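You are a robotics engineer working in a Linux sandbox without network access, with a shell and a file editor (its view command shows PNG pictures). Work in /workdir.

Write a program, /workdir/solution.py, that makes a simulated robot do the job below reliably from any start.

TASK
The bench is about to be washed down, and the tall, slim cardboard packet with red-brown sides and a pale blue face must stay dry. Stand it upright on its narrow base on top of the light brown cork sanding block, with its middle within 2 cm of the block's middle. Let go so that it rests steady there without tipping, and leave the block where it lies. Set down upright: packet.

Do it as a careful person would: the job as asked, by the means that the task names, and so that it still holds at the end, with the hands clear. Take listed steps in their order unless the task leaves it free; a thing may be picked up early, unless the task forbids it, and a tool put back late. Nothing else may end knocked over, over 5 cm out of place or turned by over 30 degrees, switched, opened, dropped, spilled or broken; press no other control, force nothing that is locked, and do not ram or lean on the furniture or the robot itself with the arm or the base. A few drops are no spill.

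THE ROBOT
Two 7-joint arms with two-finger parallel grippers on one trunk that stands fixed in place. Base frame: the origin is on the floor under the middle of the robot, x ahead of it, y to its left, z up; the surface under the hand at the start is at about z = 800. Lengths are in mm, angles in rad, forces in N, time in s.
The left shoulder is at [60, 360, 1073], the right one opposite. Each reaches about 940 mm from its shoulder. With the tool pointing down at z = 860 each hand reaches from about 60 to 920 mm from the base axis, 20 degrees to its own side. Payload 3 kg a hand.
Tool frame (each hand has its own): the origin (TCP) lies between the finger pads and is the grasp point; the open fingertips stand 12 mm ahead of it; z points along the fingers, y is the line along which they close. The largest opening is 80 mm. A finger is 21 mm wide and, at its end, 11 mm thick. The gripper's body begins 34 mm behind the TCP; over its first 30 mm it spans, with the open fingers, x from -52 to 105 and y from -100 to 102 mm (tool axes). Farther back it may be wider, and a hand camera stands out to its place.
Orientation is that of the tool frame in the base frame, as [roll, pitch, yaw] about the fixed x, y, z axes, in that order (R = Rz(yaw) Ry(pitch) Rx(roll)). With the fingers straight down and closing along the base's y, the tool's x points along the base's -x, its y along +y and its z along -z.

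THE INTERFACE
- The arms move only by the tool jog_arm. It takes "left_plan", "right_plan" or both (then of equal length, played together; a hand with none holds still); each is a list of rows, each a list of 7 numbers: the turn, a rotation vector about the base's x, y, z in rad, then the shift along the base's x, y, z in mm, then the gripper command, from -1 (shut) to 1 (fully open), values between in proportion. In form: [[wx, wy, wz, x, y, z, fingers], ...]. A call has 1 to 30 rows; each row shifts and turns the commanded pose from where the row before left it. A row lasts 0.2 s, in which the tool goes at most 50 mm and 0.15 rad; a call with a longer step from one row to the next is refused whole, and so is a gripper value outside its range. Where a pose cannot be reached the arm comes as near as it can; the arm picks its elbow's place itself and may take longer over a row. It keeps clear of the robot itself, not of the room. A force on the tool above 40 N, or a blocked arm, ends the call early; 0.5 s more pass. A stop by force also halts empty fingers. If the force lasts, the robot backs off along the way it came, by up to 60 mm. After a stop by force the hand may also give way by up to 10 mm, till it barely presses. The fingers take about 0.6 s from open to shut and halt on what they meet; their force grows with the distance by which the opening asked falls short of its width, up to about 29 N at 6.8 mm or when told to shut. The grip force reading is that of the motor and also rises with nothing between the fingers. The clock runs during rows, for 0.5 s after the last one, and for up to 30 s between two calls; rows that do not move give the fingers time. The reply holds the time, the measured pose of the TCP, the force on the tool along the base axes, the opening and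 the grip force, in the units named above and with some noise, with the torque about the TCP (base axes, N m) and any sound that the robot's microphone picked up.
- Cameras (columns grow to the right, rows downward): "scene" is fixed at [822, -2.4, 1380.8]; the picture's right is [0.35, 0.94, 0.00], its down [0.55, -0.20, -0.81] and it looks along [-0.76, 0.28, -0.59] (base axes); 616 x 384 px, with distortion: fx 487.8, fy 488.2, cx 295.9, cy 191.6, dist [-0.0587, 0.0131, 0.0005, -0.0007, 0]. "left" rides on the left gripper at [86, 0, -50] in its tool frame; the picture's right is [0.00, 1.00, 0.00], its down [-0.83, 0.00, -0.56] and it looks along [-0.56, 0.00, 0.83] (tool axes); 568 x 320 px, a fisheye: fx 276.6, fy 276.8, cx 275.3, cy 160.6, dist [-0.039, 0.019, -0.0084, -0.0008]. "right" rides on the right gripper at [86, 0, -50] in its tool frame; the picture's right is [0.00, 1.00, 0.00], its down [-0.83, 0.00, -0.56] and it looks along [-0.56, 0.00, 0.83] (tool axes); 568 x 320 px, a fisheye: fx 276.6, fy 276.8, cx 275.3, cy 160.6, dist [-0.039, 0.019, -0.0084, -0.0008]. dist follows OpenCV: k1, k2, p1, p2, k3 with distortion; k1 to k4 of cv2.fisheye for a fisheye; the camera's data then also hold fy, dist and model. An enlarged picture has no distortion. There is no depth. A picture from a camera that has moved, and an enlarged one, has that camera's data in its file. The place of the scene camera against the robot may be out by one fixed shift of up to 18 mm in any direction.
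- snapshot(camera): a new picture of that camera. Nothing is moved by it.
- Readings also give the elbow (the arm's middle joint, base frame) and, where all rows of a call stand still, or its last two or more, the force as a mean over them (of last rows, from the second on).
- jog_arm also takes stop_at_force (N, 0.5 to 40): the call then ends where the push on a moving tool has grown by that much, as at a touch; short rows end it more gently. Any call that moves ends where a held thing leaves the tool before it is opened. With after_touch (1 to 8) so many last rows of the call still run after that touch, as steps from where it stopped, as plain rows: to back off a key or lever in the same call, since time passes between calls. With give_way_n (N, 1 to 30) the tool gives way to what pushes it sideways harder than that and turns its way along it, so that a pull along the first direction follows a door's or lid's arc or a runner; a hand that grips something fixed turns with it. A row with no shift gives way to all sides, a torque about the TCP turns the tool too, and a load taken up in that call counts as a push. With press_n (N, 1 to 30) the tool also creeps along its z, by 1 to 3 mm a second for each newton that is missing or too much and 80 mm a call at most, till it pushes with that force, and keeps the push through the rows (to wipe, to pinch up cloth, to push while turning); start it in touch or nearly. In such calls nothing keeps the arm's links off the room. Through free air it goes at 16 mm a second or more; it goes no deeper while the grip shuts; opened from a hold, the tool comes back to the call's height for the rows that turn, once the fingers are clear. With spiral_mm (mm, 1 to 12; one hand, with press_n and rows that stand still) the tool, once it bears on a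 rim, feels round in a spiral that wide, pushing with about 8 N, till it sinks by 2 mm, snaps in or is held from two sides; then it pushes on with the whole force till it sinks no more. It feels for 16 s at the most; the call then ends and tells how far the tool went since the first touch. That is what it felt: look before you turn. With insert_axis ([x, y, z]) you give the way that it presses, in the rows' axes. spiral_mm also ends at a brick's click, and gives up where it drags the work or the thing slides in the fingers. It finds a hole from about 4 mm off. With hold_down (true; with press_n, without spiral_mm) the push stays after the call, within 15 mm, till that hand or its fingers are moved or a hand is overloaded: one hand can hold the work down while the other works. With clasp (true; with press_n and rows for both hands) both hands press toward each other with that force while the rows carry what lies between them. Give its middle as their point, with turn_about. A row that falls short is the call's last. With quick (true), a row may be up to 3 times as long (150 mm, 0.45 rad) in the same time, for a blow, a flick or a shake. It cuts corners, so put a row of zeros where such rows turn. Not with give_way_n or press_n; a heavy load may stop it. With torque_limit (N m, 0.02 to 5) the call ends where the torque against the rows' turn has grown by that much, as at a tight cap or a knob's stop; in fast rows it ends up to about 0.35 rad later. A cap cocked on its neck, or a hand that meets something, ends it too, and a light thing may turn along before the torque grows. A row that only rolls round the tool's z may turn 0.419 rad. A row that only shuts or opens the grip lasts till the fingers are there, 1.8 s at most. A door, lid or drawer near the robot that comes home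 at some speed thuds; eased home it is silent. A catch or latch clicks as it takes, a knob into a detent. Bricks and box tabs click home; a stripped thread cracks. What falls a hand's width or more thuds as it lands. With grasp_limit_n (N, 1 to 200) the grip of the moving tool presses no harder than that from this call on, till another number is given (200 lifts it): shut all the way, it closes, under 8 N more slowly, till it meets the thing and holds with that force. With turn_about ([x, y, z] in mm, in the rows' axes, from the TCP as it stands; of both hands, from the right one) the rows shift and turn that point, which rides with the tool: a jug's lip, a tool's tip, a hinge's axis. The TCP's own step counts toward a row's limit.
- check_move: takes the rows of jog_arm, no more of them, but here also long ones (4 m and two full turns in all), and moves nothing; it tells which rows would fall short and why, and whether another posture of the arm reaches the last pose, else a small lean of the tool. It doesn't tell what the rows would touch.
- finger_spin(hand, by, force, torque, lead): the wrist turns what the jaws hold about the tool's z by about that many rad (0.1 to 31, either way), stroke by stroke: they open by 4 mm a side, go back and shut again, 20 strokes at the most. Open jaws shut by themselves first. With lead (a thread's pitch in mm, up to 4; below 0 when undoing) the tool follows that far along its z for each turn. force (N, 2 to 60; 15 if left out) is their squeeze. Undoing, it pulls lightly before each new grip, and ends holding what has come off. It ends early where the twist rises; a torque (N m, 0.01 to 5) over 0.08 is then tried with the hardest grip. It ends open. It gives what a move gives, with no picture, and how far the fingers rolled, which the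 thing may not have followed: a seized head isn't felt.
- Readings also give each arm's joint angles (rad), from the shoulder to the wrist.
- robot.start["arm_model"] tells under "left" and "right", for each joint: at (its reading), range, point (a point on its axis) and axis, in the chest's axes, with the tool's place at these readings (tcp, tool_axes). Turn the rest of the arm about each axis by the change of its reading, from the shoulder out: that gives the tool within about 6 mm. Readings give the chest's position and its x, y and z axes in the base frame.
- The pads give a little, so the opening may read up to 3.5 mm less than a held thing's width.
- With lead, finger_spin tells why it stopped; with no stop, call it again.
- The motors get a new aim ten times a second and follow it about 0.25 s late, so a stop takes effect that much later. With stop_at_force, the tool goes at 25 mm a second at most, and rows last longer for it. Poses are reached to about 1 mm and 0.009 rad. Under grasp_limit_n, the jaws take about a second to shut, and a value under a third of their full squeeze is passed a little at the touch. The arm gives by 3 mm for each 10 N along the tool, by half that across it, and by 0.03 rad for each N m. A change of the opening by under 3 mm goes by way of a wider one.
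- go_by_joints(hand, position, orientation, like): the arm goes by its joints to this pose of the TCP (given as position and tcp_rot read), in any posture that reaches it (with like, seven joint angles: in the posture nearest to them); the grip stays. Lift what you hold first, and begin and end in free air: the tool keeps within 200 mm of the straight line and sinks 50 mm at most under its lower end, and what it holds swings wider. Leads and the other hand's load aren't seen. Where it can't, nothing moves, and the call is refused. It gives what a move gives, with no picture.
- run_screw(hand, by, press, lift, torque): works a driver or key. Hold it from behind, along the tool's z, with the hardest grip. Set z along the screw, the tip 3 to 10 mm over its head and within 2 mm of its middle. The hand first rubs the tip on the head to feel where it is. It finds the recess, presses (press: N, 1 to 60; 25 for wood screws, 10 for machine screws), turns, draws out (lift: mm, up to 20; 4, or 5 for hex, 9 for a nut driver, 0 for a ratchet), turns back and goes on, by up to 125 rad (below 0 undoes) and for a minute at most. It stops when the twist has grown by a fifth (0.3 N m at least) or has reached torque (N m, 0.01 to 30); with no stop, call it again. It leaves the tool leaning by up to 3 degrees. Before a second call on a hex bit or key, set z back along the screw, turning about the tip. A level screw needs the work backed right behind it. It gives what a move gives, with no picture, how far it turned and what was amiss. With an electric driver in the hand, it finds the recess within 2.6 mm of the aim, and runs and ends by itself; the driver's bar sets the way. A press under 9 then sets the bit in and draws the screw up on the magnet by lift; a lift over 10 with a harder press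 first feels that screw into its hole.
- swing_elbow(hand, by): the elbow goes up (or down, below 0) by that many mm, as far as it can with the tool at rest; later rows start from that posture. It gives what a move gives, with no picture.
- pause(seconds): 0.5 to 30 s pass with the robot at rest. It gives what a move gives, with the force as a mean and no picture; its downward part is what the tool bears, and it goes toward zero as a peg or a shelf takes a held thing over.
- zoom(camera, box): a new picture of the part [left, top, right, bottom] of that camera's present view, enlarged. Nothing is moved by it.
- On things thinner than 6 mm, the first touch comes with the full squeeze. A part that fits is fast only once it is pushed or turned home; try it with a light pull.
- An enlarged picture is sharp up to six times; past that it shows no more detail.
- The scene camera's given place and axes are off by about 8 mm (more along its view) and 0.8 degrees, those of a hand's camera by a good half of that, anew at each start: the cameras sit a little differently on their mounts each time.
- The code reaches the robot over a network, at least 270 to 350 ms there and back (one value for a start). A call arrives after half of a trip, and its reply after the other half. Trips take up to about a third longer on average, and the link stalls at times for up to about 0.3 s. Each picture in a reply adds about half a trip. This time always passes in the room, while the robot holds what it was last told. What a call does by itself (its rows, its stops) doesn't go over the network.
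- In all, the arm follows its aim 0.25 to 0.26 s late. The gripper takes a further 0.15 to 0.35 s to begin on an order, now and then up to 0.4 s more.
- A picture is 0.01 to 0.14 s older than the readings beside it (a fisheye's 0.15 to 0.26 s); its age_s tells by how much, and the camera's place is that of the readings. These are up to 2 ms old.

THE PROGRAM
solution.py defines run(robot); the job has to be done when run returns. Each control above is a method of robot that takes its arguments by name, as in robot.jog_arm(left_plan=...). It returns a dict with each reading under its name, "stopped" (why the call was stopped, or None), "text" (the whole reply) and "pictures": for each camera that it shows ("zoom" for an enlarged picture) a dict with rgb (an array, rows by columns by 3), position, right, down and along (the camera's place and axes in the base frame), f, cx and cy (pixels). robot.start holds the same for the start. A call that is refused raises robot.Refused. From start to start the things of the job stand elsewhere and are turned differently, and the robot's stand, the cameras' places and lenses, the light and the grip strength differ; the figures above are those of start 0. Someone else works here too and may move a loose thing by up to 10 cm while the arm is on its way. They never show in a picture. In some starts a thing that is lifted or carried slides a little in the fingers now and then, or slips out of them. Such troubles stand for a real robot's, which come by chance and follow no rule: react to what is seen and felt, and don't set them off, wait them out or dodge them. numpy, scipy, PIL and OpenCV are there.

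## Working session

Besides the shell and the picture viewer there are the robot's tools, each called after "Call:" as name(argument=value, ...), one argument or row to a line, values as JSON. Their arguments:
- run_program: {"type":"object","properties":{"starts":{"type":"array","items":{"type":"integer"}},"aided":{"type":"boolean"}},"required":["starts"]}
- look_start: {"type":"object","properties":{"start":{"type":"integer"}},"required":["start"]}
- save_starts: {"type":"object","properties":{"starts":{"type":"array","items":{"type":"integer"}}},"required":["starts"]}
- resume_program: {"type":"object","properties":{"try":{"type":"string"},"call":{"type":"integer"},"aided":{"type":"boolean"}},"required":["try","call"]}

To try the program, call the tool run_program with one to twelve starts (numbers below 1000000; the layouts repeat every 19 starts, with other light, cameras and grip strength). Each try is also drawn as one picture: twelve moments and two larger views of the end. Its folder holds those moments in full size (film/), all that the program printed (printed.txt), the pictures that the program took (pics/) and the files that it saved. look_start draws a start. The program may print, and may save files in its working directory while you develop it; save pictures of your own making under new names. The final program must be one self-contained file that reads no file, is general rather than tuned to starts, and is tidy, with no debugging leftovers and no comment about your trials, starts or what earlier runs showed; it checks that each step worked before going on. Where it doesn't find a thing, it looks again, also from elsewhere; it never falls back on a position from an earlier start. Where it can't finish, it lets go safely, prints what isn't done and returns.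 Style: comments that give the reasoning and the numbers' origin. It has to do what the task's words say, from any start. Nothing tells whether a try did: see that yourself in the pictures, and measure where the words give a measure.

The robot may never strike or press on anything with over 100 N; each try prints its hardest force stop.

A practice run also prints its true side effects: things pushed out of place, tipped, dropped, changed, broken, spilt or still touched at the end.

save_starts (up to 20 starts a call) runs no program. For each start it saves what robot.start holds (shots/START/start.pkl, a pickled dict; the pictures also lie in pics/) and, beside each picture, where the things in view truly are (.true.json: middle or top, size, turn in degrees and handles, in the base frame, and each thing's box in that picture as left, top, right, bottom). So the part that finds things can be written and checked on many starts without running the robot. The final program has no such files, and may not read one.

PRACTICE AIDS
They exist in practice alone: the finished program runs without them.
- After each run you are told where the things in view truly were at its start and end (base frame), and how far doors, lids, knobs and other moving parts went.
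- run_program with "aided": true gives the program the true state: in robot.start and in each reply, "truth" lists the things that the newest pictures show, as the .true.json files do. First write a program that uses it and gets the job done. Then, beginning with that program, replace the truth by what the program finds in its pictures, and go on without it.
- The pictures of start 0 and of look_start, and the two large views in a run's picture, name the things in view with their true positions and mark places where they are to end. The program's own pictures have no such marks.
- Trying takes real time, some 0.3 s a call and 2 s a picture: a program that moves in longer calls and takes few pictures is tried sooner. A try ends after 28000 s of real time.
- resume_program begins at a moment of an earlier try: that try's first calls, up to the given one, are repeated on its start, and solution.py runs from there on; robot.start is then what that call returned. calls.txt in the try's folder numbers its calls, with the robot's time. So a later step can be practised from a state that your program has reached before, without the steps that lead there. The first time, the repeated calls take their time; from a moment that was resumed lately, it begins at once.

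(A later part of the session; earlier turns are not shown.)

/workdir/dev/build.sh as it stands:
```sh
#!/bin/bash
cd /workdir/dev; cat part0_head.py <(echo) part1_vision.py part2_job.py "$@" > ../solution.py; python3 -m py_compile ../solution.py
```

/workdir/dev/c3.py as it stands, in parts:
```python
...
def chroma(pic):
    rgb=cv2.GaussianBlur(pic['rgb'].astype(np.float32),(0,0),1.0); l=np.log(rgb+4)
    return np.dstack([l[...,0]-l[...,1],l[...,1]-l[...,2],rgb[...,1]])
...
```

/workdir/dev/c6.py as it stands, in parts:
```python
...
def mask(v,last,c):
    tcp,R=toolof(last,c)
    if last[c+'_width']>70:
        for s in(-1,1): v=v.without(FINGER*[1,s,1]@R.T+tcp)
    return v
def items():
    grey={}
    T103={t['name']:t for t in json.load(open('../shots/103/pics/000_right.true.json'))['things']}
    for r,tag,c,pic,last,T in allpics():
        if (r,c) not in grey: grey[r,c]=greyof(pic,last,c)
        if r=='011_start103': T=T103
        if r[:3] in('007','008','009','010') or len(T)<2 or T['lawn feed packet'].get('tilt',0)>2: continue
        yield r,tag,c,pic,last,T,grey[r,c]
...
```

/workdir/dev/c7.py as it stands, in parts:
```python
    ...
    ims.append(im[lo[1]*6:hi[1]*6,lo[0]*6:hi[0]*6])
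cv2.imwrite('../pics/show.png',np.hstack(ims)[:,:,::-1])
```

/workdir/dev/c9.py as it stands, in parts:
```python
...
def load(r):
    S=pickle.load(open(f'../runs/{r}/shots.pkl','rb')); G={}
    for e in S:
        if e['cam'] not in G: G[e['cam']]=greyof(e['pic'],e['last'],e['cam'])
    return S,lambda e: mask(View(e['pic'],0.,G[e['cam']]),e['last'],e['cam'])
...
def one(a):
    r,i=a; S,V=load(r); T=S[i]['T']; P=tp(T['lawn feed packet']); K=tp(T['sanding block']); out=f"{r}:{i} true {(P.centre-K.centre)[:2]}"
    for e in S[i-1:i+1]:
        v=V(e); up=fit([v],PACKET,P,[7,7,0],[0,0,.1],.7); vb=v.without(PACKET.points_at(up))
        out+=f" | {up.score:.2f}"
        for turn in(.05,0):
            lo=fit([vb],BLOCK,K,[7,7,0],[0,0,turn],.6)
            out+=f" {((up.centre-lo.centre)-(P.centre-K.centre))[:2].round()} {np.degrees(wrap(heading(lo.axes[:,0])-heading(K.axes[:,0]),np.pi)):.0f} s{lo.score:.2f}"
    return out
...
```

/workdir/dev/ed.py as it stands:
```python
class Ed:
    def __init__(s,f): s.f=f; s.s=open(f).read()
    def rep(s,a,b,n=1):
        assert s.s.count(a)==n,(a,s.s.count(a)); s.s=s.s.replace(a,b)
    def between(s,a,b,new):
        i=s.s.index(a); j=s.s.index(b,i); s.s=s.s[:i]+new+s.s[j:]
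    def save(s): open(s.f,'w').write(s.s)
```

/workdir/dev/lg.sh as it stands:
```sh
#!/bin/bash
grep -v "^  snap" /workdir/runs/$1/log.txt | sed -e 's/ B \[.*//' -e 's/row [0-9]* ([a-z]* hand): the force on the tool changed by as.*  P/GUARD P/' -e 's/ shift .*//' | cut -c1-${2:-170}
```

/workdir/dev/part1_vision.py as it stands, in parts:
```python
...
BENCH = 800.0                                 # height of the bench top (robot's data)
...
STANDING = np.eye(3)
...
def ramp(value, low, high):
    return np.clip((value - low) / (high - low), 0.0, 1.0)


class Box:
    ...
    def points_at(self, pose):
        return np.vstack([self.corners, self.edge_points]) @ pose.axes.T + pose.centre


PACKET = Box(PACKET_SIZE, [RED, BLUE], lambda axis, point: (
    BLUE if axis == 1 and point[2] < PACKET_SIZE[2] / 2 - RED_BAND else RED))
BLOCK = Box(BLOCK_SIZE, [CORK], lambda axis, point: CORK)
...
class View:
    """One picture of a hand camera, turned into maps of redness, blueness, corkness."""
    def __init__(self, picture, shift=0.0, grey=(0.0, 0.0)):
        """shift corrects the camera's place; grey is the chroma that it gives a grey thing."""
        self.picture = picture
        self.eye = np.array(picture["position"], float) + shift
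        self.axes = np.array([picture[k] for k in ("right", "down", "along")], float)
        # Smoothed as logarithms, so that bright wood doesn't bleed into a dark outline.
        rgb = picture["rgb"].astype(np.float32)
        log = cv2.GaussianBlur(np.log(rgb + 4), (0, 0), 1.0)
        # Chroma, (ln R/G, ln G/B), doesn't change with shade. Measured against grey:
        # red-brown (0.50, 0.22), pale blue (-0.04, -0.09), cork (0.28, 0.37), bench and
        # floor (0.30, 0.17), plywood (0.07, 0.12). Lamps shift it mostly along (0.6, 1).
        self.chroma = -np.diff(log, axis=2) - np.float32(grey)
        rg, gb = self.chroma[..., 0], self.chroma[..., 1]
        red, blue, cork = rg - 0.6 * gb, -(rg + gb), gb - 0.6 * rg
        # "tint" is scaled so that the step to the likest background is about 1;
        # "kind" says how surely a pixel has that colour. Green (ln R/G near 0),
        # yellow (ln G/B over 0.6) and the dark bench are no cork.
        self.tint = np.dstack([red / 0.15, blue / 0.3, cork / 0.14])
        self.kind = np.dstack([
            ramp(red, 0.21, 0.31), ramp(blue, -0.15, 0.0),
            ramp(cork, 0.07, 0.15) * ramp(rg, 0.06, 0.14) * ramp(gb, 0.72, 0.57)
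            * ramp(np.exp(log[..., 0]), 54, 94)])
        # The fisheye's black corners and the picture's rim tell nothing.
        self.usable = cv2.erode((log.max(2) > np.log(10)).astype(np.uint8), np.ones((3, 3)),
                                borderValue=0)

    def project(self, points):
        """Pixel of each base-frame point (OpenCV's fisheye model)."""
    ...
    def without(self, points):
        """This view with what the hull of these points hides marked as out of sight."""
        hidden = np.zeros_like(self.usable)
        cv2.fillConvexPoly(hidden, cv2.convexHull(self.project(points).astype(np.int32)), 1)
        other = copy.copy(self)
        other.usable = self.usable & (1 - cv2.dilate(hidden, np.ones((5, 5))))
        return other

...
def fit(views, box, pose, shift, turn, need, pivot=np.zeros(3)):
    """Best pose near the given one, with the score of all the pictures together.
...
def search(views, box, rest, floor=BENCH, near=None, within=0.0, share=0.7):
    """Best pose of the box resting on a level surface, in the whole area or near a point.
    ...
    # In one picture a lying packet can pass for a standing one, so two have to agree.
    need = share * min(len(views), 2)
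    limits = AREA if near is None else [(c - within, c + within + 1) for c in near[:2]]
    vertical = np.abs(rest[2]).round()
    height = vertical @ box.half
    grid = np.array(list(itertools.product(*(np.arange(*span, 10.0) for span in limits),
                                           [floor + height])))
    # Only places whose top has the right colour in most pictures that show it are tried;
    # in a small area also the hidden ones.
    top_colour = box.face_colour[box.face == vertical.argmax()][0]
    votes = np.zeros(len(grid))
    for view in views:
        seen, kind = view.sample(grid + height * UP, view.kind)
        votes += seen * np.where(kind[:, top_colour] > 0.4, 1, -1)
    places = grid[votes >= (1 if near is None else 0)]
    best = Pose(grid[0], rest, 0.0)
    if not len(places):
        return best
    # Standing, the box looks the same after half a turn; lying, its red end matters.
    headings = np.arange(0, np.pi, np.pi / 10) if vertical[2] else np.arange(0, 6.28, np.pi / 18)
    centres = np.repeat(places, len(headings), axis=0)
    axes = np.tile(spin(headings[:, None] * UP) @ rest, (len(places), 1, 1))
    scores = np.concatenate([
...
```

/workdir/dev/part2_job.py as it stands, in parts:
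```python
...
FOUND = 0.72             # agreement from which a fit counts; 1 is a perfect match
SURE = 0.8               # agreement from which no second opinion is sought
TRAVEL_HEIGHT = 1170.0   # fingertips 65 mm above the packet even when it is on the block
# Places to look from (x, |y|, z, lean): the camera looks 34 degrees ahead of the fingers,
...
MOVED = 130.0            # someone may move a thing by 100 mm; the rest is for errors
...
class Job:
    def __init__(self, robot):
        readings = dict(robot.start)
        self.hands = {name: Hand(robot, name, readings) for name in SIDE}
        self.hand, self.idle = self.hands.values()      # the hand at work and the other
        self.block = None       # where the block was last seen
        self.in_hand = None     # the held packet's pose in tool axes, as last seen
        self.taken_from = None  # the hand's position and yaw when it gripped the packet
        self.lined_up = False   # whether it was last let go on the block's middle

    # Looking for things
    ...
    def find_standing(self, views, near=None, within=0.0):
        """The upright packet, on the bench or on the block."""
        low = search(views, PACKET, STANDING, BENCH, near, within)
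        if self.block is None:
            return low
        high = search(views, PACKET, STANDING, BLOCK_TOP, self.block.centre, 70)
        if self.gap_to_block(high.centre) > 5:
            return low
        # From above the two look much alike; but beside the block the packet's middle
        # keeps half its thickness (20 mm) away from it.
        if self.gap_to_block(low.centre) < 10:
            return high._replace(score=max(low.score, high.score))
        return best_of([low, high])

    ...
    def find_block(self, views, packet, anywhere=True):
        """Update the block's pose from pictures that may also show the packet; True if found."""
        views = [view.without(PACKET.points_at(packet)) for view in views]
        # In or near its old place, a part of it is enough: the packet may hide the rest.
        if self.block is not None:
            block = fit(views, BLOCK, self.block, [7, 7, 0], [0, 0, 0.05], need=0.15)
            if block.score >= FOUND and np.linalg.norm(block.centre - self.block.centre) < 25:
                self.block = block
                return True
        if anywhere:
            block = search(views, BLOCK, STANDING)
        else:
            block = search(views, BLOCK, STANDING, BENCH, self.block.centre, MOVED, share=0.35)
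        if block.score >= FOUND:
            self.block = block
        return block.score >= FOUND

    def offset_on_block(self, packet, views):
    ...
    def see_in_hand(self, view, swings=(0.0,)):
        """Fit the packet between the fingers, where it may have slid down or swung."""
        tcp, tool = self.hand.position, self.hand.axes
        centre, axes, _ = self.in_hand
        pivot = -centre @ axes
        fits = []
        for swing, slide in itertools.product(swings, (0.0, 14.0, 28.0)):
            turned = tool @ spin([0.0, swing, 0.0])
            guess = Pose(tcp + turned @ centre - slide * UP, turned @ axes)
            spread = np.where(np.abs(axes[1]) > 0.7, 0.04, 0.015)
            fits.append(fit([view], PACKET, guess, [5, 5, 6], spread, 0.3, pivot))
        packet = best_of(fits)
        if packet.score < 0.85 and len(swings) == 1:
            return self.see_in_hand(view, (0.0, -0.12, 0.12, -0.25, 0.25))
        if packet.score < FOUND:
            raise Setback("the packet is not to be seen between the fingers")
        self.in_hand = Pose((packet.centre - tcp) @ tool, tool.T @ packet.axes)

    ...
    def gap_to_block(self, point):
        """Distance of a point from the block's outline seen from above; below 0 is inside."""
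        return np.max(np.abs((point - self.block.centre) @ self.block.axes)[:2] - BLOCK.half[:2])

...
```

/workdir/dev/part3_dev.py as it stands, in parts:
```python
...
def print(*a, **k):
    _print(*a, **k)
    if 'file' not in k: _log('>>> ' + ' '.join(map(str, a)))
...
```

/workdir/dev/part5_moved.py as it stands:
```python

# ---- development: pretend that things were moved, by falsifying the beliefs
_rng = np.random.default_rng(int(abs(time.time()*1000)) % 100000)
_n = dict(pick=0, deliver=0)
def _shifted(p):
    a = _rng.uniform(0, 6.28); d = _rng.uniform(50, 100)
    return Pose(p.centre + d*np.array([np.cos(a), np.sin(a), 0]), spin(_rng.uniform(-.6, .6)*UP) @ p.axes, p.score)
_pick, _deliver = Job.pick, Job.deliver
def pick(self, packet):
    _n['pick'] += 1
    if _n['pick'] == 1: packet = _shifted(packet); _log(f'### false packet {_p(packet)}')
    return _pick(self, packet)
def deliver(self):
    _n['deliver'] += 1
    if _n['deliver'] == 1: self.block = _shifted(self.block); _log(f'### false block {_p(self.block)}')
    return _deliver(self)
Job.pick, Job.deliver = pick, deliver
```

View /workdir/pics/show.png

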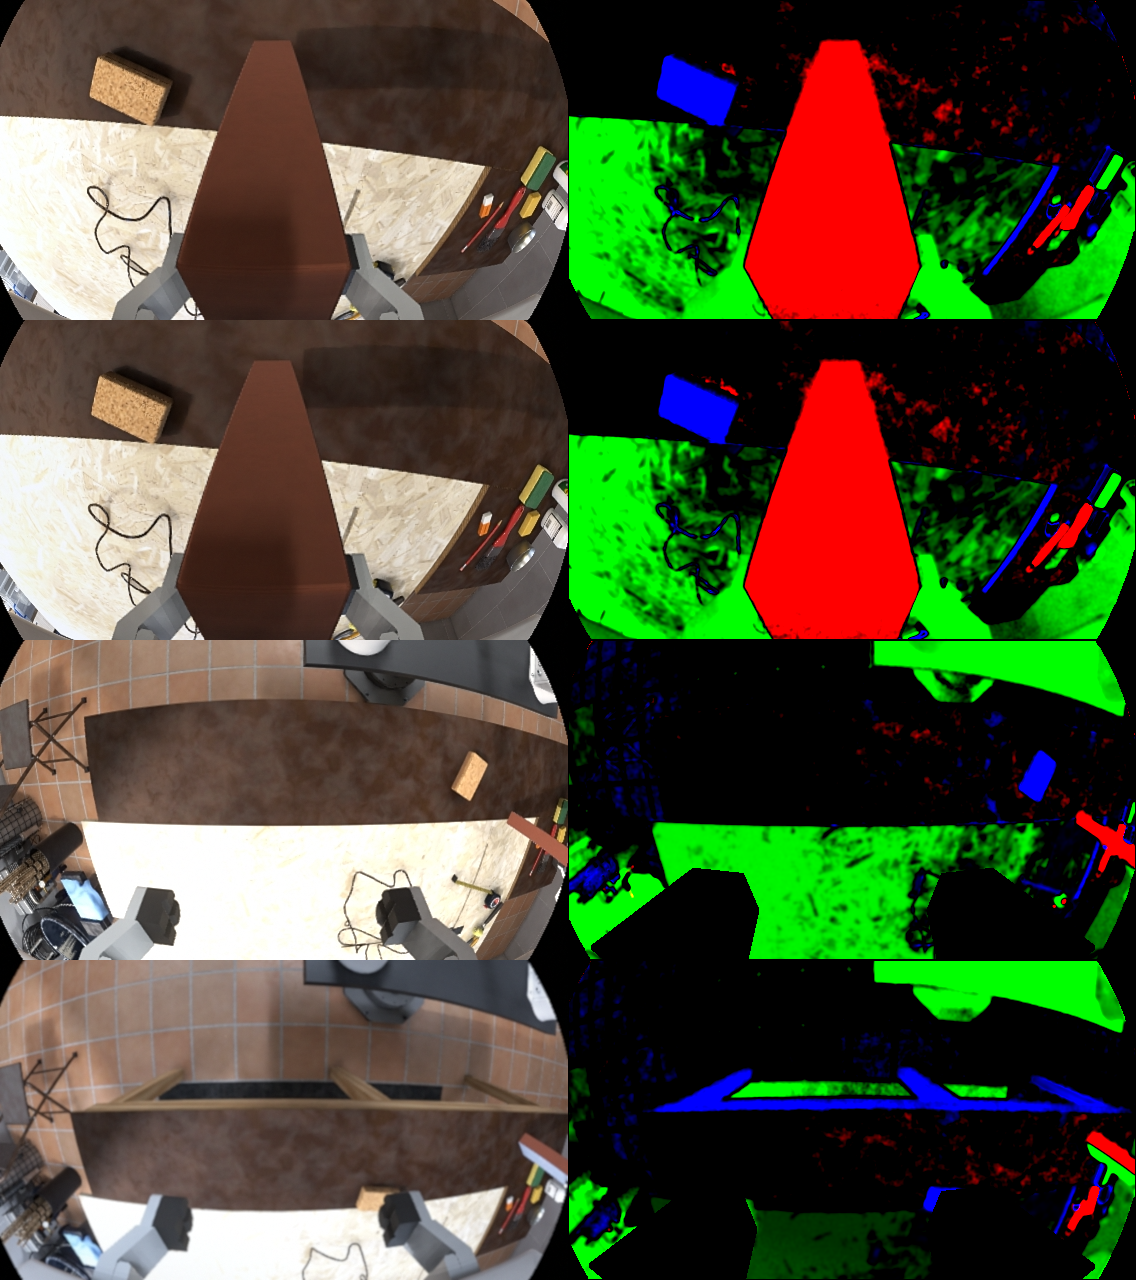

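```bash
cd /workdir/dev; grep -n -A3 "snap[6-9] " ../runs/015_start40/log.txt | sed -e 's/ shift .*//' -e 's/ B \[.*//' | cut -c1-140; cat > c12.py <<'E'
from c9 import *
r,i=sys.argv[1].split(':'); S,V=load(r); e=S[int(i)]; v=V(e); K=tp(e['T']['sanding block'])
p=fit([v],BLOCK,K,[7,7,0],[0,0,.15],.3); print(K.centre,p.centre,p.score)
px=v.project(BLOCK.points_at(p)); lo=px.min(0).astype(int)-10; hi=px.max(0).astype(int)+10
ims=[]
for im in(np.clip(e['pic']['rgb']*1.5,0,255).astype(np.uint8),(v.kind*255).astype(np.uint8),np.repeat(np.clip(v.tint[...,2:3]*80+128,0,255).astype(np.uint8),3,2)):
    im=cv2.resize(im,None,fx=6,fy=6,interpolation=cv2.INTER_NEAREST)
    for u in px: cv2.circle(im,tuple(((u+.5)*6).astype(int)),2,(255,255,0),-1)
    ims.append(im[lo[1]*6:hi[1]*6,lo[0]*6:hi[0]*6])
cv2.imwrite('../pics/show.png',np.hstack(ims)[:,:,::-1])
for y in range(lo[1]+8,lo[1]+36,2): print(y,e['pic']['rgb'][y,140],v.chroma[y,140].round(2))
E
python3 c12.py 015_start40:8
```

```text
25:  snap6 right deliver/deliver/observe
26-    see_in_hand: rel [-1.30e+00 -1.00e-01  1.04e+02] base [301. -56. 845.] tilt 1.1
27-    find_block: False [ 437. -232.  815.] yaw 98 tilt 0.0 s=0.89 (0.3s)
28-47.8 deliver/deliver/bring r [425.1, -122.6, 1082.0] F[0.1, 0.2, -5.0] w40.0   P [429, -122, 971] -172 1
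29:  snap7 right deliver/deliver/observe
30-    see_in_hand: rel [ -2.6   0.5 111.1] base [ 423. -122.  840.] tilt 1.6
31-    find_block: True [ 463. -316.  815.] yaw 71 tilt 0.0 s=0.78 (0.6s)
32-51.9 deliver/deliver/bring r [425.0, -121.9, 1088.4] F[0.3, -0.3, -5.1] w40.0   P [429, -121, 977] -172 1
33:  snap8 right deliver/deliver/observe
34-    see_in_hand: rel [ -3.2   0.9 111.8] base [ 424. -121.  846.] tilt 1.5
35-    find_block: True [ 464. -316.  815.] yaw 69 tilt 0.0 s=0.78 (0.3s)
36-57.1 deliver/deliver/bring r [503.9, -214.7, 1088.5] F[-0.7, -0.3, -4.8] w40.0   P [508, -216, 977] 159 0
37:  snap9 right deliver/deliver/observe
38-    see_in_hand: rel [ -3.3   0.8 111.5] base [ 504. -214.  846.] tilt 1.3
39-    find_block: True [ 464. -312.  815.] yaw 68 tilt 0.0 s=0.87 (0.3s)
40-65.0 deliver/deliver/bring r [463.7, -313.4, 1088.9] F[0.1, -0.1, -4.5] w40.0   P [468, -315, 978] 158 0
[ 468. -311.  815.] [ 462.90232311 -315.16537793  815.        ] 0.7194639283849334
48 [63 50 44] [0.19 0.09]
50 [56 45 40] [0.2  0.08]
52 [30 23 19] [0.21 0.12]
54 [27 21 16] [0.23 0.17]
56 [23 15 12] [0.31 0.17]
58 [19 12  8] [0.34 0.19]
60 [16  9  6] [0.41 0.21]
62 [14  7  4] [0.47 0.37]
64 [37 27 17] [0.34 0.43]
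66 [46 30 18] [0.32 0.39]
68 [54 36 22] [0.34 0.42]
70 [67 47 29] [0.31 0.43]
72 [74 50 26] [0.31 0.47]
74 [137 101  64] [0.27 0.41]
```

View /workdir/pics/show.png

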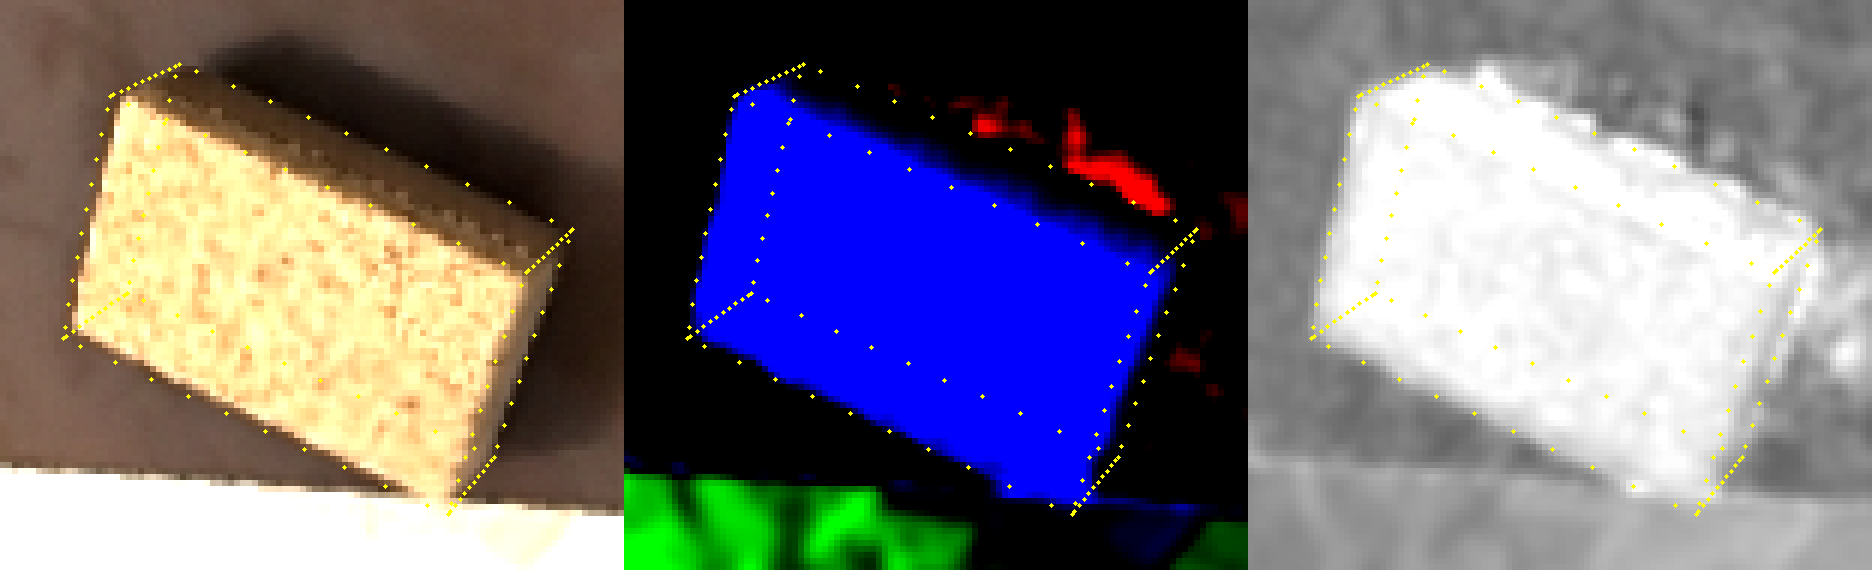

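```bash
cd /workdir/dev; cat > c13.py <<'E'
from c9 import *
def regate(v,lo,hi):
    rg,gb=v.chroma[...,0],v.chroma[...,1]; R=np.exp(cv2.GaussianBlur(np.log(v.picture['rgb'][...,0].astype(np.float32)+4),(0,0),1.0))
    v=copy.copy(v); v.kind=v.kind.copy(); v.kind[...,2]=ramp(gb-.6*rg,.07,.15)*ramp(rg,.06,.14)*ramp(gb,.72,.57)*ramp(R,lo,hi); return v
def cases():
    prev=None; seen=set()
    for a in items():
        r,tag,c=a[:3]
        if 'survey' in tag and c=='right' and prev and prev[0]==r and prev[2]=='left':
            key=(r,a[5]['lawn feed packet']['centre'][2]>950,round(a[4]['left_position'][0],-2))
            if key not in seen: seen.add(key); yield prev,a
        prev=a
def one(ab):
    T=ab[1][5]; P=tp(T['lawn feed packet']); K=tp(T['sanding block']); V0=[mask(View(a[3],0.,a[6]),a[4],a[2]) for a in ab]
    up=fit(V0,PACKET,P,[7,7,0],[0,0,.1],1.4); V0=[v.without(PACKET.points_at(up)) for v in V0]; out=[P.centre[2]>950]
    for g in((54,94),(20,40),(-2,-1)):
        V=[regate(v,*g) for v in V0]
        k=fit(V,BLOCK,K,[7,7,0],[0,0,.05],.15) if out[0] else search(V,BLOCK,STANDING)
        f=search([v.without(BLOCK.points_at(K)) for v in V],BLOCK,STANDING)
        out+=[k.score,np.linalg.norm(k.centre-K.centre),f.score]
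    return out
if __name__=='__main__':
    from multiprocessing import Pool
    with Pool() as p: A=np.array(p.map(one,list(cases())),float)
    for on in(0,1):
        B=A[A[:,0]==on]; print('on block',on,len(B))
        for k in range(3): print(' true',np.percentile(B[:,1+3*k],[0,10,50]).round(2),'err',np.percentile(B[:,2+3*k],[50,90,100]).round(),'false',np.percentile(B[:,3+3*k],[50,90,100]).round(2))
E
time python3 c13.py
```

```text
on block 0 30
 true [0.88 0.91 0.95] err [ 6. 10. 17.] false [0.28 0.41 0.55]
 true [0.91 0.94 0.95] err [ 6. 10. 16.] false [0.38 0.5  0.55]
 true [0.91 0.94 0.95] err [ 6. 10. 16.] false [0.41 0.5  0.55]
on block 1 11
 true [0.87 0.89 0.93] err [ 5. 11. 12.] false [0.29 0.53 0.59]
 true [0.89 0.94 0.96] err [ 8.  9. 13.] false [0.39 0.58 0.69]
 true [0.91 0.94 0.96] err [ 7. 12. 13.] false [0.39 0.58 0.69]
real	3m43.669s
user	6m8.693s
sys	0m6.584s
```

```bash
cd /workdir/dev; python3 - <<'E'
from ed import Ed
e=Ed('part1_vision.py')
e.rep('''        rgb = picture["rgb"].astype(np.float32)
        log = cv2.GaussianBlur(np.log(rgb + 4), (0, 0), 1.0)
''','''        log = cv2.GaussianBlur(np.log(picture["rgb"].astype(np.float32) + 4), (0, 0), 1.0)
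''')
e.rep('''        # "kind" says how surely a pixel has that colour. Green (ln R/G near 0),
        # yellow (ln G/B over 0.6) and the dark bench are no cork.
''','''        # "kind" says how surely a pixel has that colour. Green (ln R/G near 0) and
        # yellow (ln G/B over 0.6) are no cork.
''')
e.rep('''ramp(gb, 0.72, 0.57)
            * ramp(np.exp(log[..., 0]), 54, 94)])''','''ramp(gb, 0.72, 0.57)])''')
e.save()
e=Ed('part2_job.py')
e.between('''        # In or near its old place, a part''','''        if block.score >= FOUND:
            self.block = block
        return block.score >= FOUND
''','''        # In or near its old place, a part of it is enough: the packet may hide the rest.
        block = self.block and fit(views, BLOCK, self.block, [7, 7, 0], [0, 0, 0.05], need=0.15)
        if not block or block.score < CLEAN:
            moved = (search(views, BLOCK, STANDING) if anywhere else
                     search(views, BLOCK, STANDING, BENCH, self.block.centre, MOVED, share=0.35))
            # Scores scatter by some hundredths, so a new place has to be clearly better.
            if not block or moved.score > block.score + 0.05:
                block = moved
''')
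e.rep('''SURE = 0.8               # agreement from which no second opinion is sought
''','''SURE = 0.8               # from which no further lookout is needed
CLEAN = 0.9              # from which no better fit is sought in the same picture
''')
e.save()
E
./build.sh; python3 c11.py | awk '$3>0.1'
```

```text
015_start42:6 sight 0.12      -       |      -       |      -       1.6s
006_start35:18 sight 0.23   5/  6/0.91 |      -       |      -       1.7s
006_start35:8 sight 0.25      -       |      -       |      -       2.2s
006_start16:17 sight 0.32   9/ -6/0.88 |  28/ 88/0.75 |  28/ 88/0.75 1.3s
006_start16:7 sight 0.32  31/-89/0.81 |   7/ -8/0.89 |  31/-89/0.81 1.7s
006_start35:7 sight 0.40   8/  1/0.93 |   1/-14/0.95 |   1/-15/0.95 1.7s
006_start16:6 sight 0.42   8/ -7/0.97 |   8/ -4/0.97 |   8/ -9/0.97 1.5s
015_start45:9 sight 0.42   3/ -2/0.98 |   3/  1/0.97 |   3/ -1/0.97 1.5s
015_start45:10 sight 0.43   4/ -1/0.97 |   4/ -1/0.97 |   4/ -1/0.97 1.7s
015_start45:7 sight 0.45   3/ -0/0.97 |   3/ -1/0.97 |   3/ -1/0.97 1.3s
015_start45:8 sight 0.45   3/ -2/0.98 |   3/ -2/0.98 |   3/ -1/0.98 1.0s
015_start42:7 sight 0.52   5/  2/0.98 |   3/ -2/0.99 |   3/ -2/0.99 1.7s
015_start44:10 sight 0.55   9/ -0/0.97 |   9/ -0/0.97 |   9/ -0/0.97 1.3s
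015_start42:10 sight 0.57   3/ -3/0.97 |   3/ -0/0.97 |   3/ -0/0.97 1.0s
015_start42:9 sight 0.57   4/  0/0.98 |   4/  0/0.98 |   4/  0/0.98 1.0s
015_start43:21 sight 0.57   2/ -1/0.96 |   2/ -1/0.96 |   2/ -1/0.96 1.1s
015_start44:9 sight 0.57  10/ -1/0.98 |  10/ -1/0.98 |  10/ -1/0.98 1.2s
015_start41:10 sight 0.58   1/  0/0.98 |   1/  0/0.98 |   1/  0/0.98 1.0s
015_start41:9 sight 0.58   4/ -6/0.94 |   2/  1/0.97 |   2/  1/0.97 1.2s
015_start43:18 sight 0.58   9/  1/0.97 |   9/  1/0.97 |   9/  1/0.97 2.2s
015_start43:22 sight 0.58   3/ -0/0.98 |   3/  3/0.97 |   2/  0/0.98 0.8s
006_start4:9 sight 0.60   9/ -2/0.98 |   9/ -1/0.98 |   9/ -1/0.98 1.1s
015_start41:7 sight 0.62   5/ -1/0.97 |   6/ -5/0.94 |   5/ -1/0.97 1.8s
015_start40:10 sight 0.68   6/  0/0.97 |   6/  0/0.97 |   6/  0/0.97 1.5s
015_start44:7 sight 0.68   8/  0/0.97 |   8/ -1/0.98 |   8/ -0/0.98 2.0s
015_start44:8 sight 0.68   8/  1/0.95 |   8/  1/0.95 |   8/  1/0.95 1.7s
015_start40:9 sight 0.72   8/  2/0.92 |   8/  3/0.93 |   8/  3/0.93 1.3s
015_start41:8 sight 0.73   2/ -1/0.97 |   2/ -0/0.97 |   2/ -1/0.97 1.6s
015_start43:20 sight 0.77   3/  1/0.97 |   3/  1/0.97 |   3/  1/0.97 1.9s
015_start42:8 sight 0.78   3/ -1/0.97 |   3/ -0/0.97 |   3/ -1/0.97 1.5s
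015_start43:19 sight 0.83   4/  0/0.95 |   4/  0/0.95 |   4/  0/0.95 1.6s
006_start4:8 sight 0.90   9/  1/0.97 |   9/  1/0.97 |   9/  1/0.97 1.6s
006_start16:26 sight 1.00  10/  0/0.94 |  10/  1/0.94 |  10/  1/0.94 1.0s
006_start35:19 sight 1.00   5/  3/0.94 |   5/  2/0.94 |   5/  2/0.94 1.4s
006_start4:7 sight 1.00   8/ 19/0.90 |   1/-14/0.94 |   4/-13/0.95 0.8s
015_start40:7 sight 1.00  10/ 10/0.87 |   7/  3/0.85 |   7/  3/0.85 1.2s
015_start40:8 sight 1.00   5/  1/0.85 |   6/  3/0.85 |   6/  1/0.85 0.7s
015_start44:6 sight 1.00   9/  2/0.95 |   9/  1/0.94 |   9/  4/0.95 0.3s
```

```bash
cd /workdir/dev; python3 - <<'E'
from ed import Ed
e=Ed('part2_job.py')
e.rep('''        block = self.block and fit(views, BLOCK, self.block, [7, 7, 0], [0, 0, 0.05], need=0.15)
        if not block or block.score < CLEAN:
''','''        block = None
        if self.block is not None:
            block = fit(views, BLOCK, self.block, [7, 7, 0], [0, 0, 0.05], need=0.15)
        if block is None or block.score < CLEAN:
''')
e.rep("if not block or moved.score","if block is None or moved.score")
e.rep("if packet.score < 0.85 and len(swings) == 1:","if packet.score < CLEAN and len(swings) == 1:")
e.save()
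E
./build.sh part3_dev.py part5_moved.py; cat part4_topple.py
```

```text
def prepare(spy):
    """dev: knock the packet over, in a direction that depends on the start"""
    job = Job(spy); T = spy.T['lawn feed packet']; c = np.array(T['centre']); A = spin(np.radians(T['yaw']) * UP)
    K = np.array(spy.T['sanding block']['centre'])
    rnd = np.random.default_rng(int(abs(spy.start['left_force'][2] * 1000 + spy.start['right_position'][0] * 77)))
    opts = []
    for ax, s in itertools.product((0, 1), (-1, 1)):
        d = s * A[:, ax]; end = c + 290 * d
        if end[0] < min(c[0], K[0]) - 40 or end[1] > 380 or end[0] > 760: continue
        opts.append((rnd.random() + 0.3 * ax + MODE_BLOCK * (d @ (K - c)) / np.linalg.norm(K - c), ax, d))
    _, ax, d = max(opts, key=lambda o: o[0])
    job.employ(min(SIDE, key=lambda n: beyond_reach(n, c))); h = job.hand
    p = c - d * (PACKET.half[ax] + 35); h.rise(TRAVEL_HEIGHT); h.set_fingers(SHUT)
    job.turn_toward(h, np.r_[p[:2], TRAVEL_HEIGHT], h.wrist_yaw(heading(d), p))
    h.move(np.r_[p[:2], 1058]); h.move(h.position + d * (90 + 40 * (1 - ax)), speed=60); h.rise(TRAVEL_HEIGHT); h.set_fingers(OPEN)
    spy.pause(seconds=1)
    spy.start = {**spy.start, **spy.last}
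    print('toppled', ax, d.round(2))
MODE_BLOCK = 0
```

Call:
run_program(
  starts=[46,47,48,49,54,73],
  aided=true,
)

```text
start 46: the program ran to its end; ended at 96 s after 39 calls; force stops 0; side effects: none; picture: runs/016_start46/film.png
truly, at the start (base frame, mm): lawn feed packet middle [351.0, 92.0, 931.0], turned -24.0 degrees; sanding block middle [415.0, -193.0, 815.0], turned 119.0 degrees; measuring tape middle [795.0, 99.0, 817.0], slid to 50.0 (shut 0.0, open 50.0); measuring tape middle [813.0, 146.0, 817.0], slid to 50.0 (shut 0.0, open 50.0); measuring tape hook middle [770.0, 41.0, 817.0], slid to 50.0 (shut 0.0, open 50.0); measuring tape middle [831.0, 193.0, 817.0], slid to 50.0 (shut 0.0, open 50.0); measuring tape middle [849.0, 239.0, 817.0], slid to 44.0 (shut 0.0, open 50.0)
truly, at the end (base frame, mm): lawn feed packet middle [411.0, -191.0, 961.0], turned -60.0 degrees; sanding block middle [415.0, -193.0, 815.0], turned 119.0 degrees
truly, parts that move: measuring tape slides from 0 (shut) to 50 (open) mm: 50 at the start, 44 to 50 on the way, 44 at the end; measuring tape hook slides from 0 (shut) to 50 (open) mm: 50 at the start, 50 to 50 on the way, 50 at the end; spray bottle trigger turns from 0 (shut) to 20 (open) degrees: -0 at the start, -0 to -0 on the way, -0 at the end
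Done: the packet stands on the block, 2 mm from its middle.

start 47: the program ran to its end; ended at 95 s after 36 calls; force stops 0; side effects: none; picture: runs/016_start47/film.png
truly, at the start (base frame, mm): lawn feed packet middle [394.0, 55.0, 931.0], turned -71.0 degrees; sanding block middle [479.0, -145.0, 815.0], turned 70.0 degrees; measuring tape middle [763.0, 96.0, 817.0], slid to 50.0 (shut 0.0, open 50.0); measuring tape middle [745.0, 49.0, 817.0], slid to 50.0 (shut 0.0, open 50.0); measuring tape middle [781.0, 143.0, 817.0], slid to 50.0 (shut 0.0, open 50.0); measuring tape middle [799.0, 189.0, 817.0], slid to 44.0 (shut 0.0, open 50.0); measuring tape hook middle [720.0, -9.0, 817.0], slid to 50.0 (shut 0.0, open 50.0); tape measure middle [842.0, 227.0, 817.0], turned -111.0 degrees; tape release button middle [869.0, 204.0, 817.0], slid to -0.0 (shut 0.0, open 3.0); eraser middle [682.0, 425.0, 806.0], turned -155.0 degrees
truly, at the end (base frame, mm): lawn feed packet middle [478.0, -148.0, 961.0], turned -108.0 degrees; sanding block middle [479.0, -145.0, 815.0], turned 70.0 degrees
truly, parts that move: measuring tape slides from 0 (shut) to 50 (open) mm: 50 at the start, 44 to 50 on the way, 50 at the end; measuring tape hook slides from 0 (shut) to 50 (open) mm: 50 at the start, 50 to 50 on the way, 50 at the end; tape release button slides from 0 (shut) to 3 (open) mm: -0 at the start, -0 to -0 on the way, -0 at the end; spray bottle trigger turns from 0 (shut) to 20 (open) degrees: -0 at the start, -0 to -0 on the way, -0 at the end
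Done: the packet stands on the block, 1 mm from its middle.

start 48: the program ran to its end; ended at 94 s after 39 calls; force stops 0; side effects: none; picture: runs/016_start48/film.png
truly, at the start (base frame, mm): lawn feed packet middle [314.0, 111.0, 931.0], turned 104.0 degrees; sanding block middle [300.0, -40.0, 815.0], turned 25.0 degrees; eraser middle [613.0, 375.0, 806.0], turned -155.0 degrees; pencil middle [688.0, 425.0, 804.0], turned 172.0 degrees; sponge middle [493.0, 490.0, 816.0]; measuring tape hook middle [720.0, -59.0, 817.0], slid to 50.0 (shut 0.0, open 50.0); paint brush middle [663.0, 490.0, 808.0], turned 4.0 degrees; measuring tape middle [745.0, -1.0, 817.0], slid to 50.0 (shut 0.0, open 50.0); beeswax block middle [603.0, 575.0, 811.0], turned -168.0 degrees; spray bottle middle [484.0, 665.0, 935.0], turned -80.0 degrees
truly, at the end (base frame, mm): lawn feed packet middle [297.0, -41.0, 961.0], turned 25.0 degrees; sanding block middle [300.0, -40.0, 815.0], turned 25.0 degrees
truly, parts that move: measuring tape hook slides from 0 (shut) to 50 (open) mm: 50 at the start, 50 to 50 on the way, 50 at the end; measuring tape slides from 0 (shut) to 50 (open) mm: 50 at the start, 50 to 50 on the way, 50 at the end; spray bottle trigger turns from 0 (shut) to 20 (open) degrees: -0 at the start, -0 to -0 on the way, -0 at the end
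Done: the packet stands on the block, 1 mm from its middle.

start 49: the program ran to its end; ended at 145 s after 62 calls; force stops 0; side effects: none; picture: runs/016_start49/film.png
truly, at the start (base frame, mm): lawn feed packet middle [487.0, 335.0, 931.0], turned -168.0 degrees; sanding block middle [365.0, -16.0, 815.0], turned -40.0 degrees; sponge middle [540.0, 590.0, 816.0]; eraser middle [660.0, 475.0, 806.0], turned -155.0 degrees; measuring tape hook middle [720.0, 41.0, 817.0], slid to 50.0 (shut 0.0, open 50.0); spray bottle trigger middle [514.0, 801.0, 1025.0], turned to -0.0 degrees (shut 0.0, open 20.0); spray bottle middle [520.0, 765.0, 935.0], turned -80.0 degrees; measuring tape middle [745.0, 99.0, 817.0], slid to 50.0 (shut 0.0, open 50.0)
truly, at the end (base frame, mm): lawn feed packet middle [360.0, -12.0, 961.0], turned 141.0 degrees; sanding block middle [365.0, -16.0, 815.0], turned -40.0 degrees
truly, parts that move: measuring tape hook slides from 0 (shut) to 50 (open) mm: 50 at the start, 50 to 50 on the way, 50 at the end; spray bottle trigger turns from 0 (shut) to 20 (open) degrees: -0 at the start, -0 to -0 on the way, -0 at the end; measuring tape slides from 0 (shut) to 50 (open) mm: 50 at the start, 44 to 50 on the way, 50 at the end
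Setback: the packet has slid too far down in the fingers.
Done: the packet stands on the block, 9 mm from its middle.

start 54: the program ran to its end; ended at 314 s after 122 calls; force stops 0; side effects: none; picture: runs/016_start54/film.png
truly, at the start (base frame, mm): lawn feed packet middle [542.0, 221.0, 931.0], turned -130.0 degrees; sanding block middle [693.0, -290.0, 815.0], turned -98.0 degrees
truly, at the end (base frame, mm): lawn feed packet middle [691.0, -294.0, 961.0], turned -98.0 degrees; sanding block middle [691.0, -290.0, 815.0], turned -98.0 degrees
truly, parts that move: measuring tape hook slides from 0 (shut) to 50 (open) mm: 50 at the start, 50 to 50 on the way, 50 at the end; measuring tape slides from 0 (shut) to 50 (open) mm: 50 at the start, 44 to 50 on the way, 50 at the end; spray bottle trigger turns from 0 (shut) to 20 (open) degrees: -0 at the start, -0 to -0 on the way, -0 at the end
Done: the packet stands on the block, 7 mm from its middle.

start 73: the program ran to its end; ended at 158 s after 60 calls; force stops 0; side effects: none; picture: runs/016_start73/film.png
truly, at the start (base frame, mm): lawn feed packet middle [542.0, 221.0, 931.0], turned -130.0 degrees; sanding block middle [693.0, -290.0, 815.0], turned -98.0 degrees; eraser middle [810.0, 325.0, 806.0], turned -155.0 degrees; sponge middle [690.0, 440.0, 816.0]
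truly, at the end (base frame, mm): lawn feed packet middle [692.0, -292.0, 961.0], turned -98.0 degrees; sanding block middle [693.0, -290.0, 815.0], turned -98.0 degrees
truly, parts that move: spray bottle trigger turns from 0 (shut) to 20 (open) degrees: -0 at the start, -0 to -0 on the way, -0 at the end; measuring tape hook slides from 0 (shut) to 50 (open) mm: 50 at the start, 50 to 50 on the way, 50 at the end; measuring tape slides from 0 (shut) to 50 (open) mm: 50 at the start, 50 to 50 on the way, 50 at the end
Done: the packet stands on the block, 7 mm from its middle.
```

```bash
cd /workdir/dev; grep -E "find_standing|offset_on|let_go/set|>>>|###|survey" -A0 ../runs/016_start54/log.txt | grep -v "^--" | grep -v "post/" | sed -e 's/ shift .*//' | cut -c1-150; grep -B1 offset_on ../runs/016_start54/log.txt
```

```text
  snap0 left survey
  snap1 right survey
    find_standing: [539. 219. 931.] yaw 58 tilt 0.0 s=0.91 (0.6s)
### false packet [451. 241. 931.] yaw 40 tilt 0.0 s=0.91
    find_standing: [538. 223. 931.] yaw 48 tilt 0.0 s=0.92 (2.6s)
    find_standing: [538. 222. 931.] yaw 49 tilt 0.0 s=0.94 (1.9s)
### false block [ 760. -343.  815.] yaw 115 tilt 0.0 s=0.95
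64.2 put_aside/let_go/set_fingers l [626.6, -4.1, 1035.6] F[0.4, 0.5, 0.4] w79.9   P [628, -3, 931] -132 0 B [693, -290, 815] -98
  snap9 left survey
  snap10 right survey
    find_standing: [680. 472. 931.] yaw 148 tilt 0.0 s=0.39 (2.0s)
  snap11 left survey
  snap12 right survey
    find_standing: [626.  -6. 931.] yaw 49 tilt 0.0 s=0.93 (1.3s)
    find_standing: [629.  -1. 931.] yaw 49 tilt 0.0 s=0.96 (1.8s)
    find_standing: [630.  -0. 931.] yaw 48 tilt 0.0 s=0.95 (2.1s)
167.5 deliver/let_go/set_fingers r [695.7, -290.0, 1063.2] F[0.4, 0.6, -0.4] w79.9   P [694, -293, 961] -99 0 B [693, -291, 815] -98
  snap24 left survey
  snap25 right survey
    find_standing: [ 735. -299.  931.] yaw 83 tilt 0.0 s=0.89 (2.1s)
    find_standing: [ 691. -297.  961.] yaw 82 tilt 0.0 s=0.85 (2.3s)
    find_standing: [ 692. -297.  961.] yaw 82 tilt 0.0 s=0.99 (2.1s)
232.1 deliver/let_go/set_fingers r [692.1, -290.9, 1064.9] F[-0.3, 0.0, 1.4] w80.2   P [693, -287, 961] -96 0 B [691, -290, 815] -98
  snap33 left survey
  snap34 right survey
    find_standing: [ 734. -290.  931.] yaw 86 tilt 0.0 s=0.88 (2.7s)
    find_standing: [ 670. -296.  961.] yaw 61 tilt 0.0 s=0.84 (2.1s)
    find_standing: [ 694. -283.  961.] yaw 82 tilt 0.0 s=0.87 (2.2s)
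    find_standing: [ 693. -281.  961.] yaw 85 tilt 0.0 s=0.98 (1.2s)
300.9 deliver/let_go/set_fingers r [692.3, -288.5, 1064.4] F[-0.3, -0.5, 0.0] w80.0   P [691, -294, 961] -98 0 B [691, -290, 815] -98
  snap43 left survey
  snap44 right survey
    find_standing: [ 704. -298.  961.] yaw 80 tilt 0.0 s=0.90 (3.1s)
    offset_on_block: 6.9 (1.1s)
>>> Done: the packet stands on the block, 7 mm from its middle.
    find_block: True [ 686. -287.  815.] yaw 86 tilt 0.0 s=0.95 (0.5s)
    offset_on_block: 6.9 (1.1s)
```

```bash
cd /workdir/dev; python3 - <<'E'
from ed import Ed
e=Ed('part2_job.py')
e.rep('''        # From above the two look much alike; but beside the block the packet's middle
        # keeps half its thickness (20 mm) away from it.
        if self.gap_to_block(low.centre) < 10:
''','''        # The two look much alike. But beside the block the packet's middle keeps half its
        # thickness (20 mm) away from it, and it doesn't get there by itself from the
        # block's middle, which a slanted view shifts up to 60 mm at the lower level.
        if self.gap_to_block(low.centre) < (30 if self.lined_up else 10):
''')
e.save()
e=Ed('part1_vision.py')
e.rep('''    # in a small area also the hidden ones.
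''','''    # also the hidden ones, if more than half of the box may be hidden.
''')
e.rep("votes >= (1 if near is None else 0)","votes >= (0 if share < 0.5 else 1)")
e.save()
E
./build.sh part3_dev.py part4_topple.py
```

```text
(no output)
```

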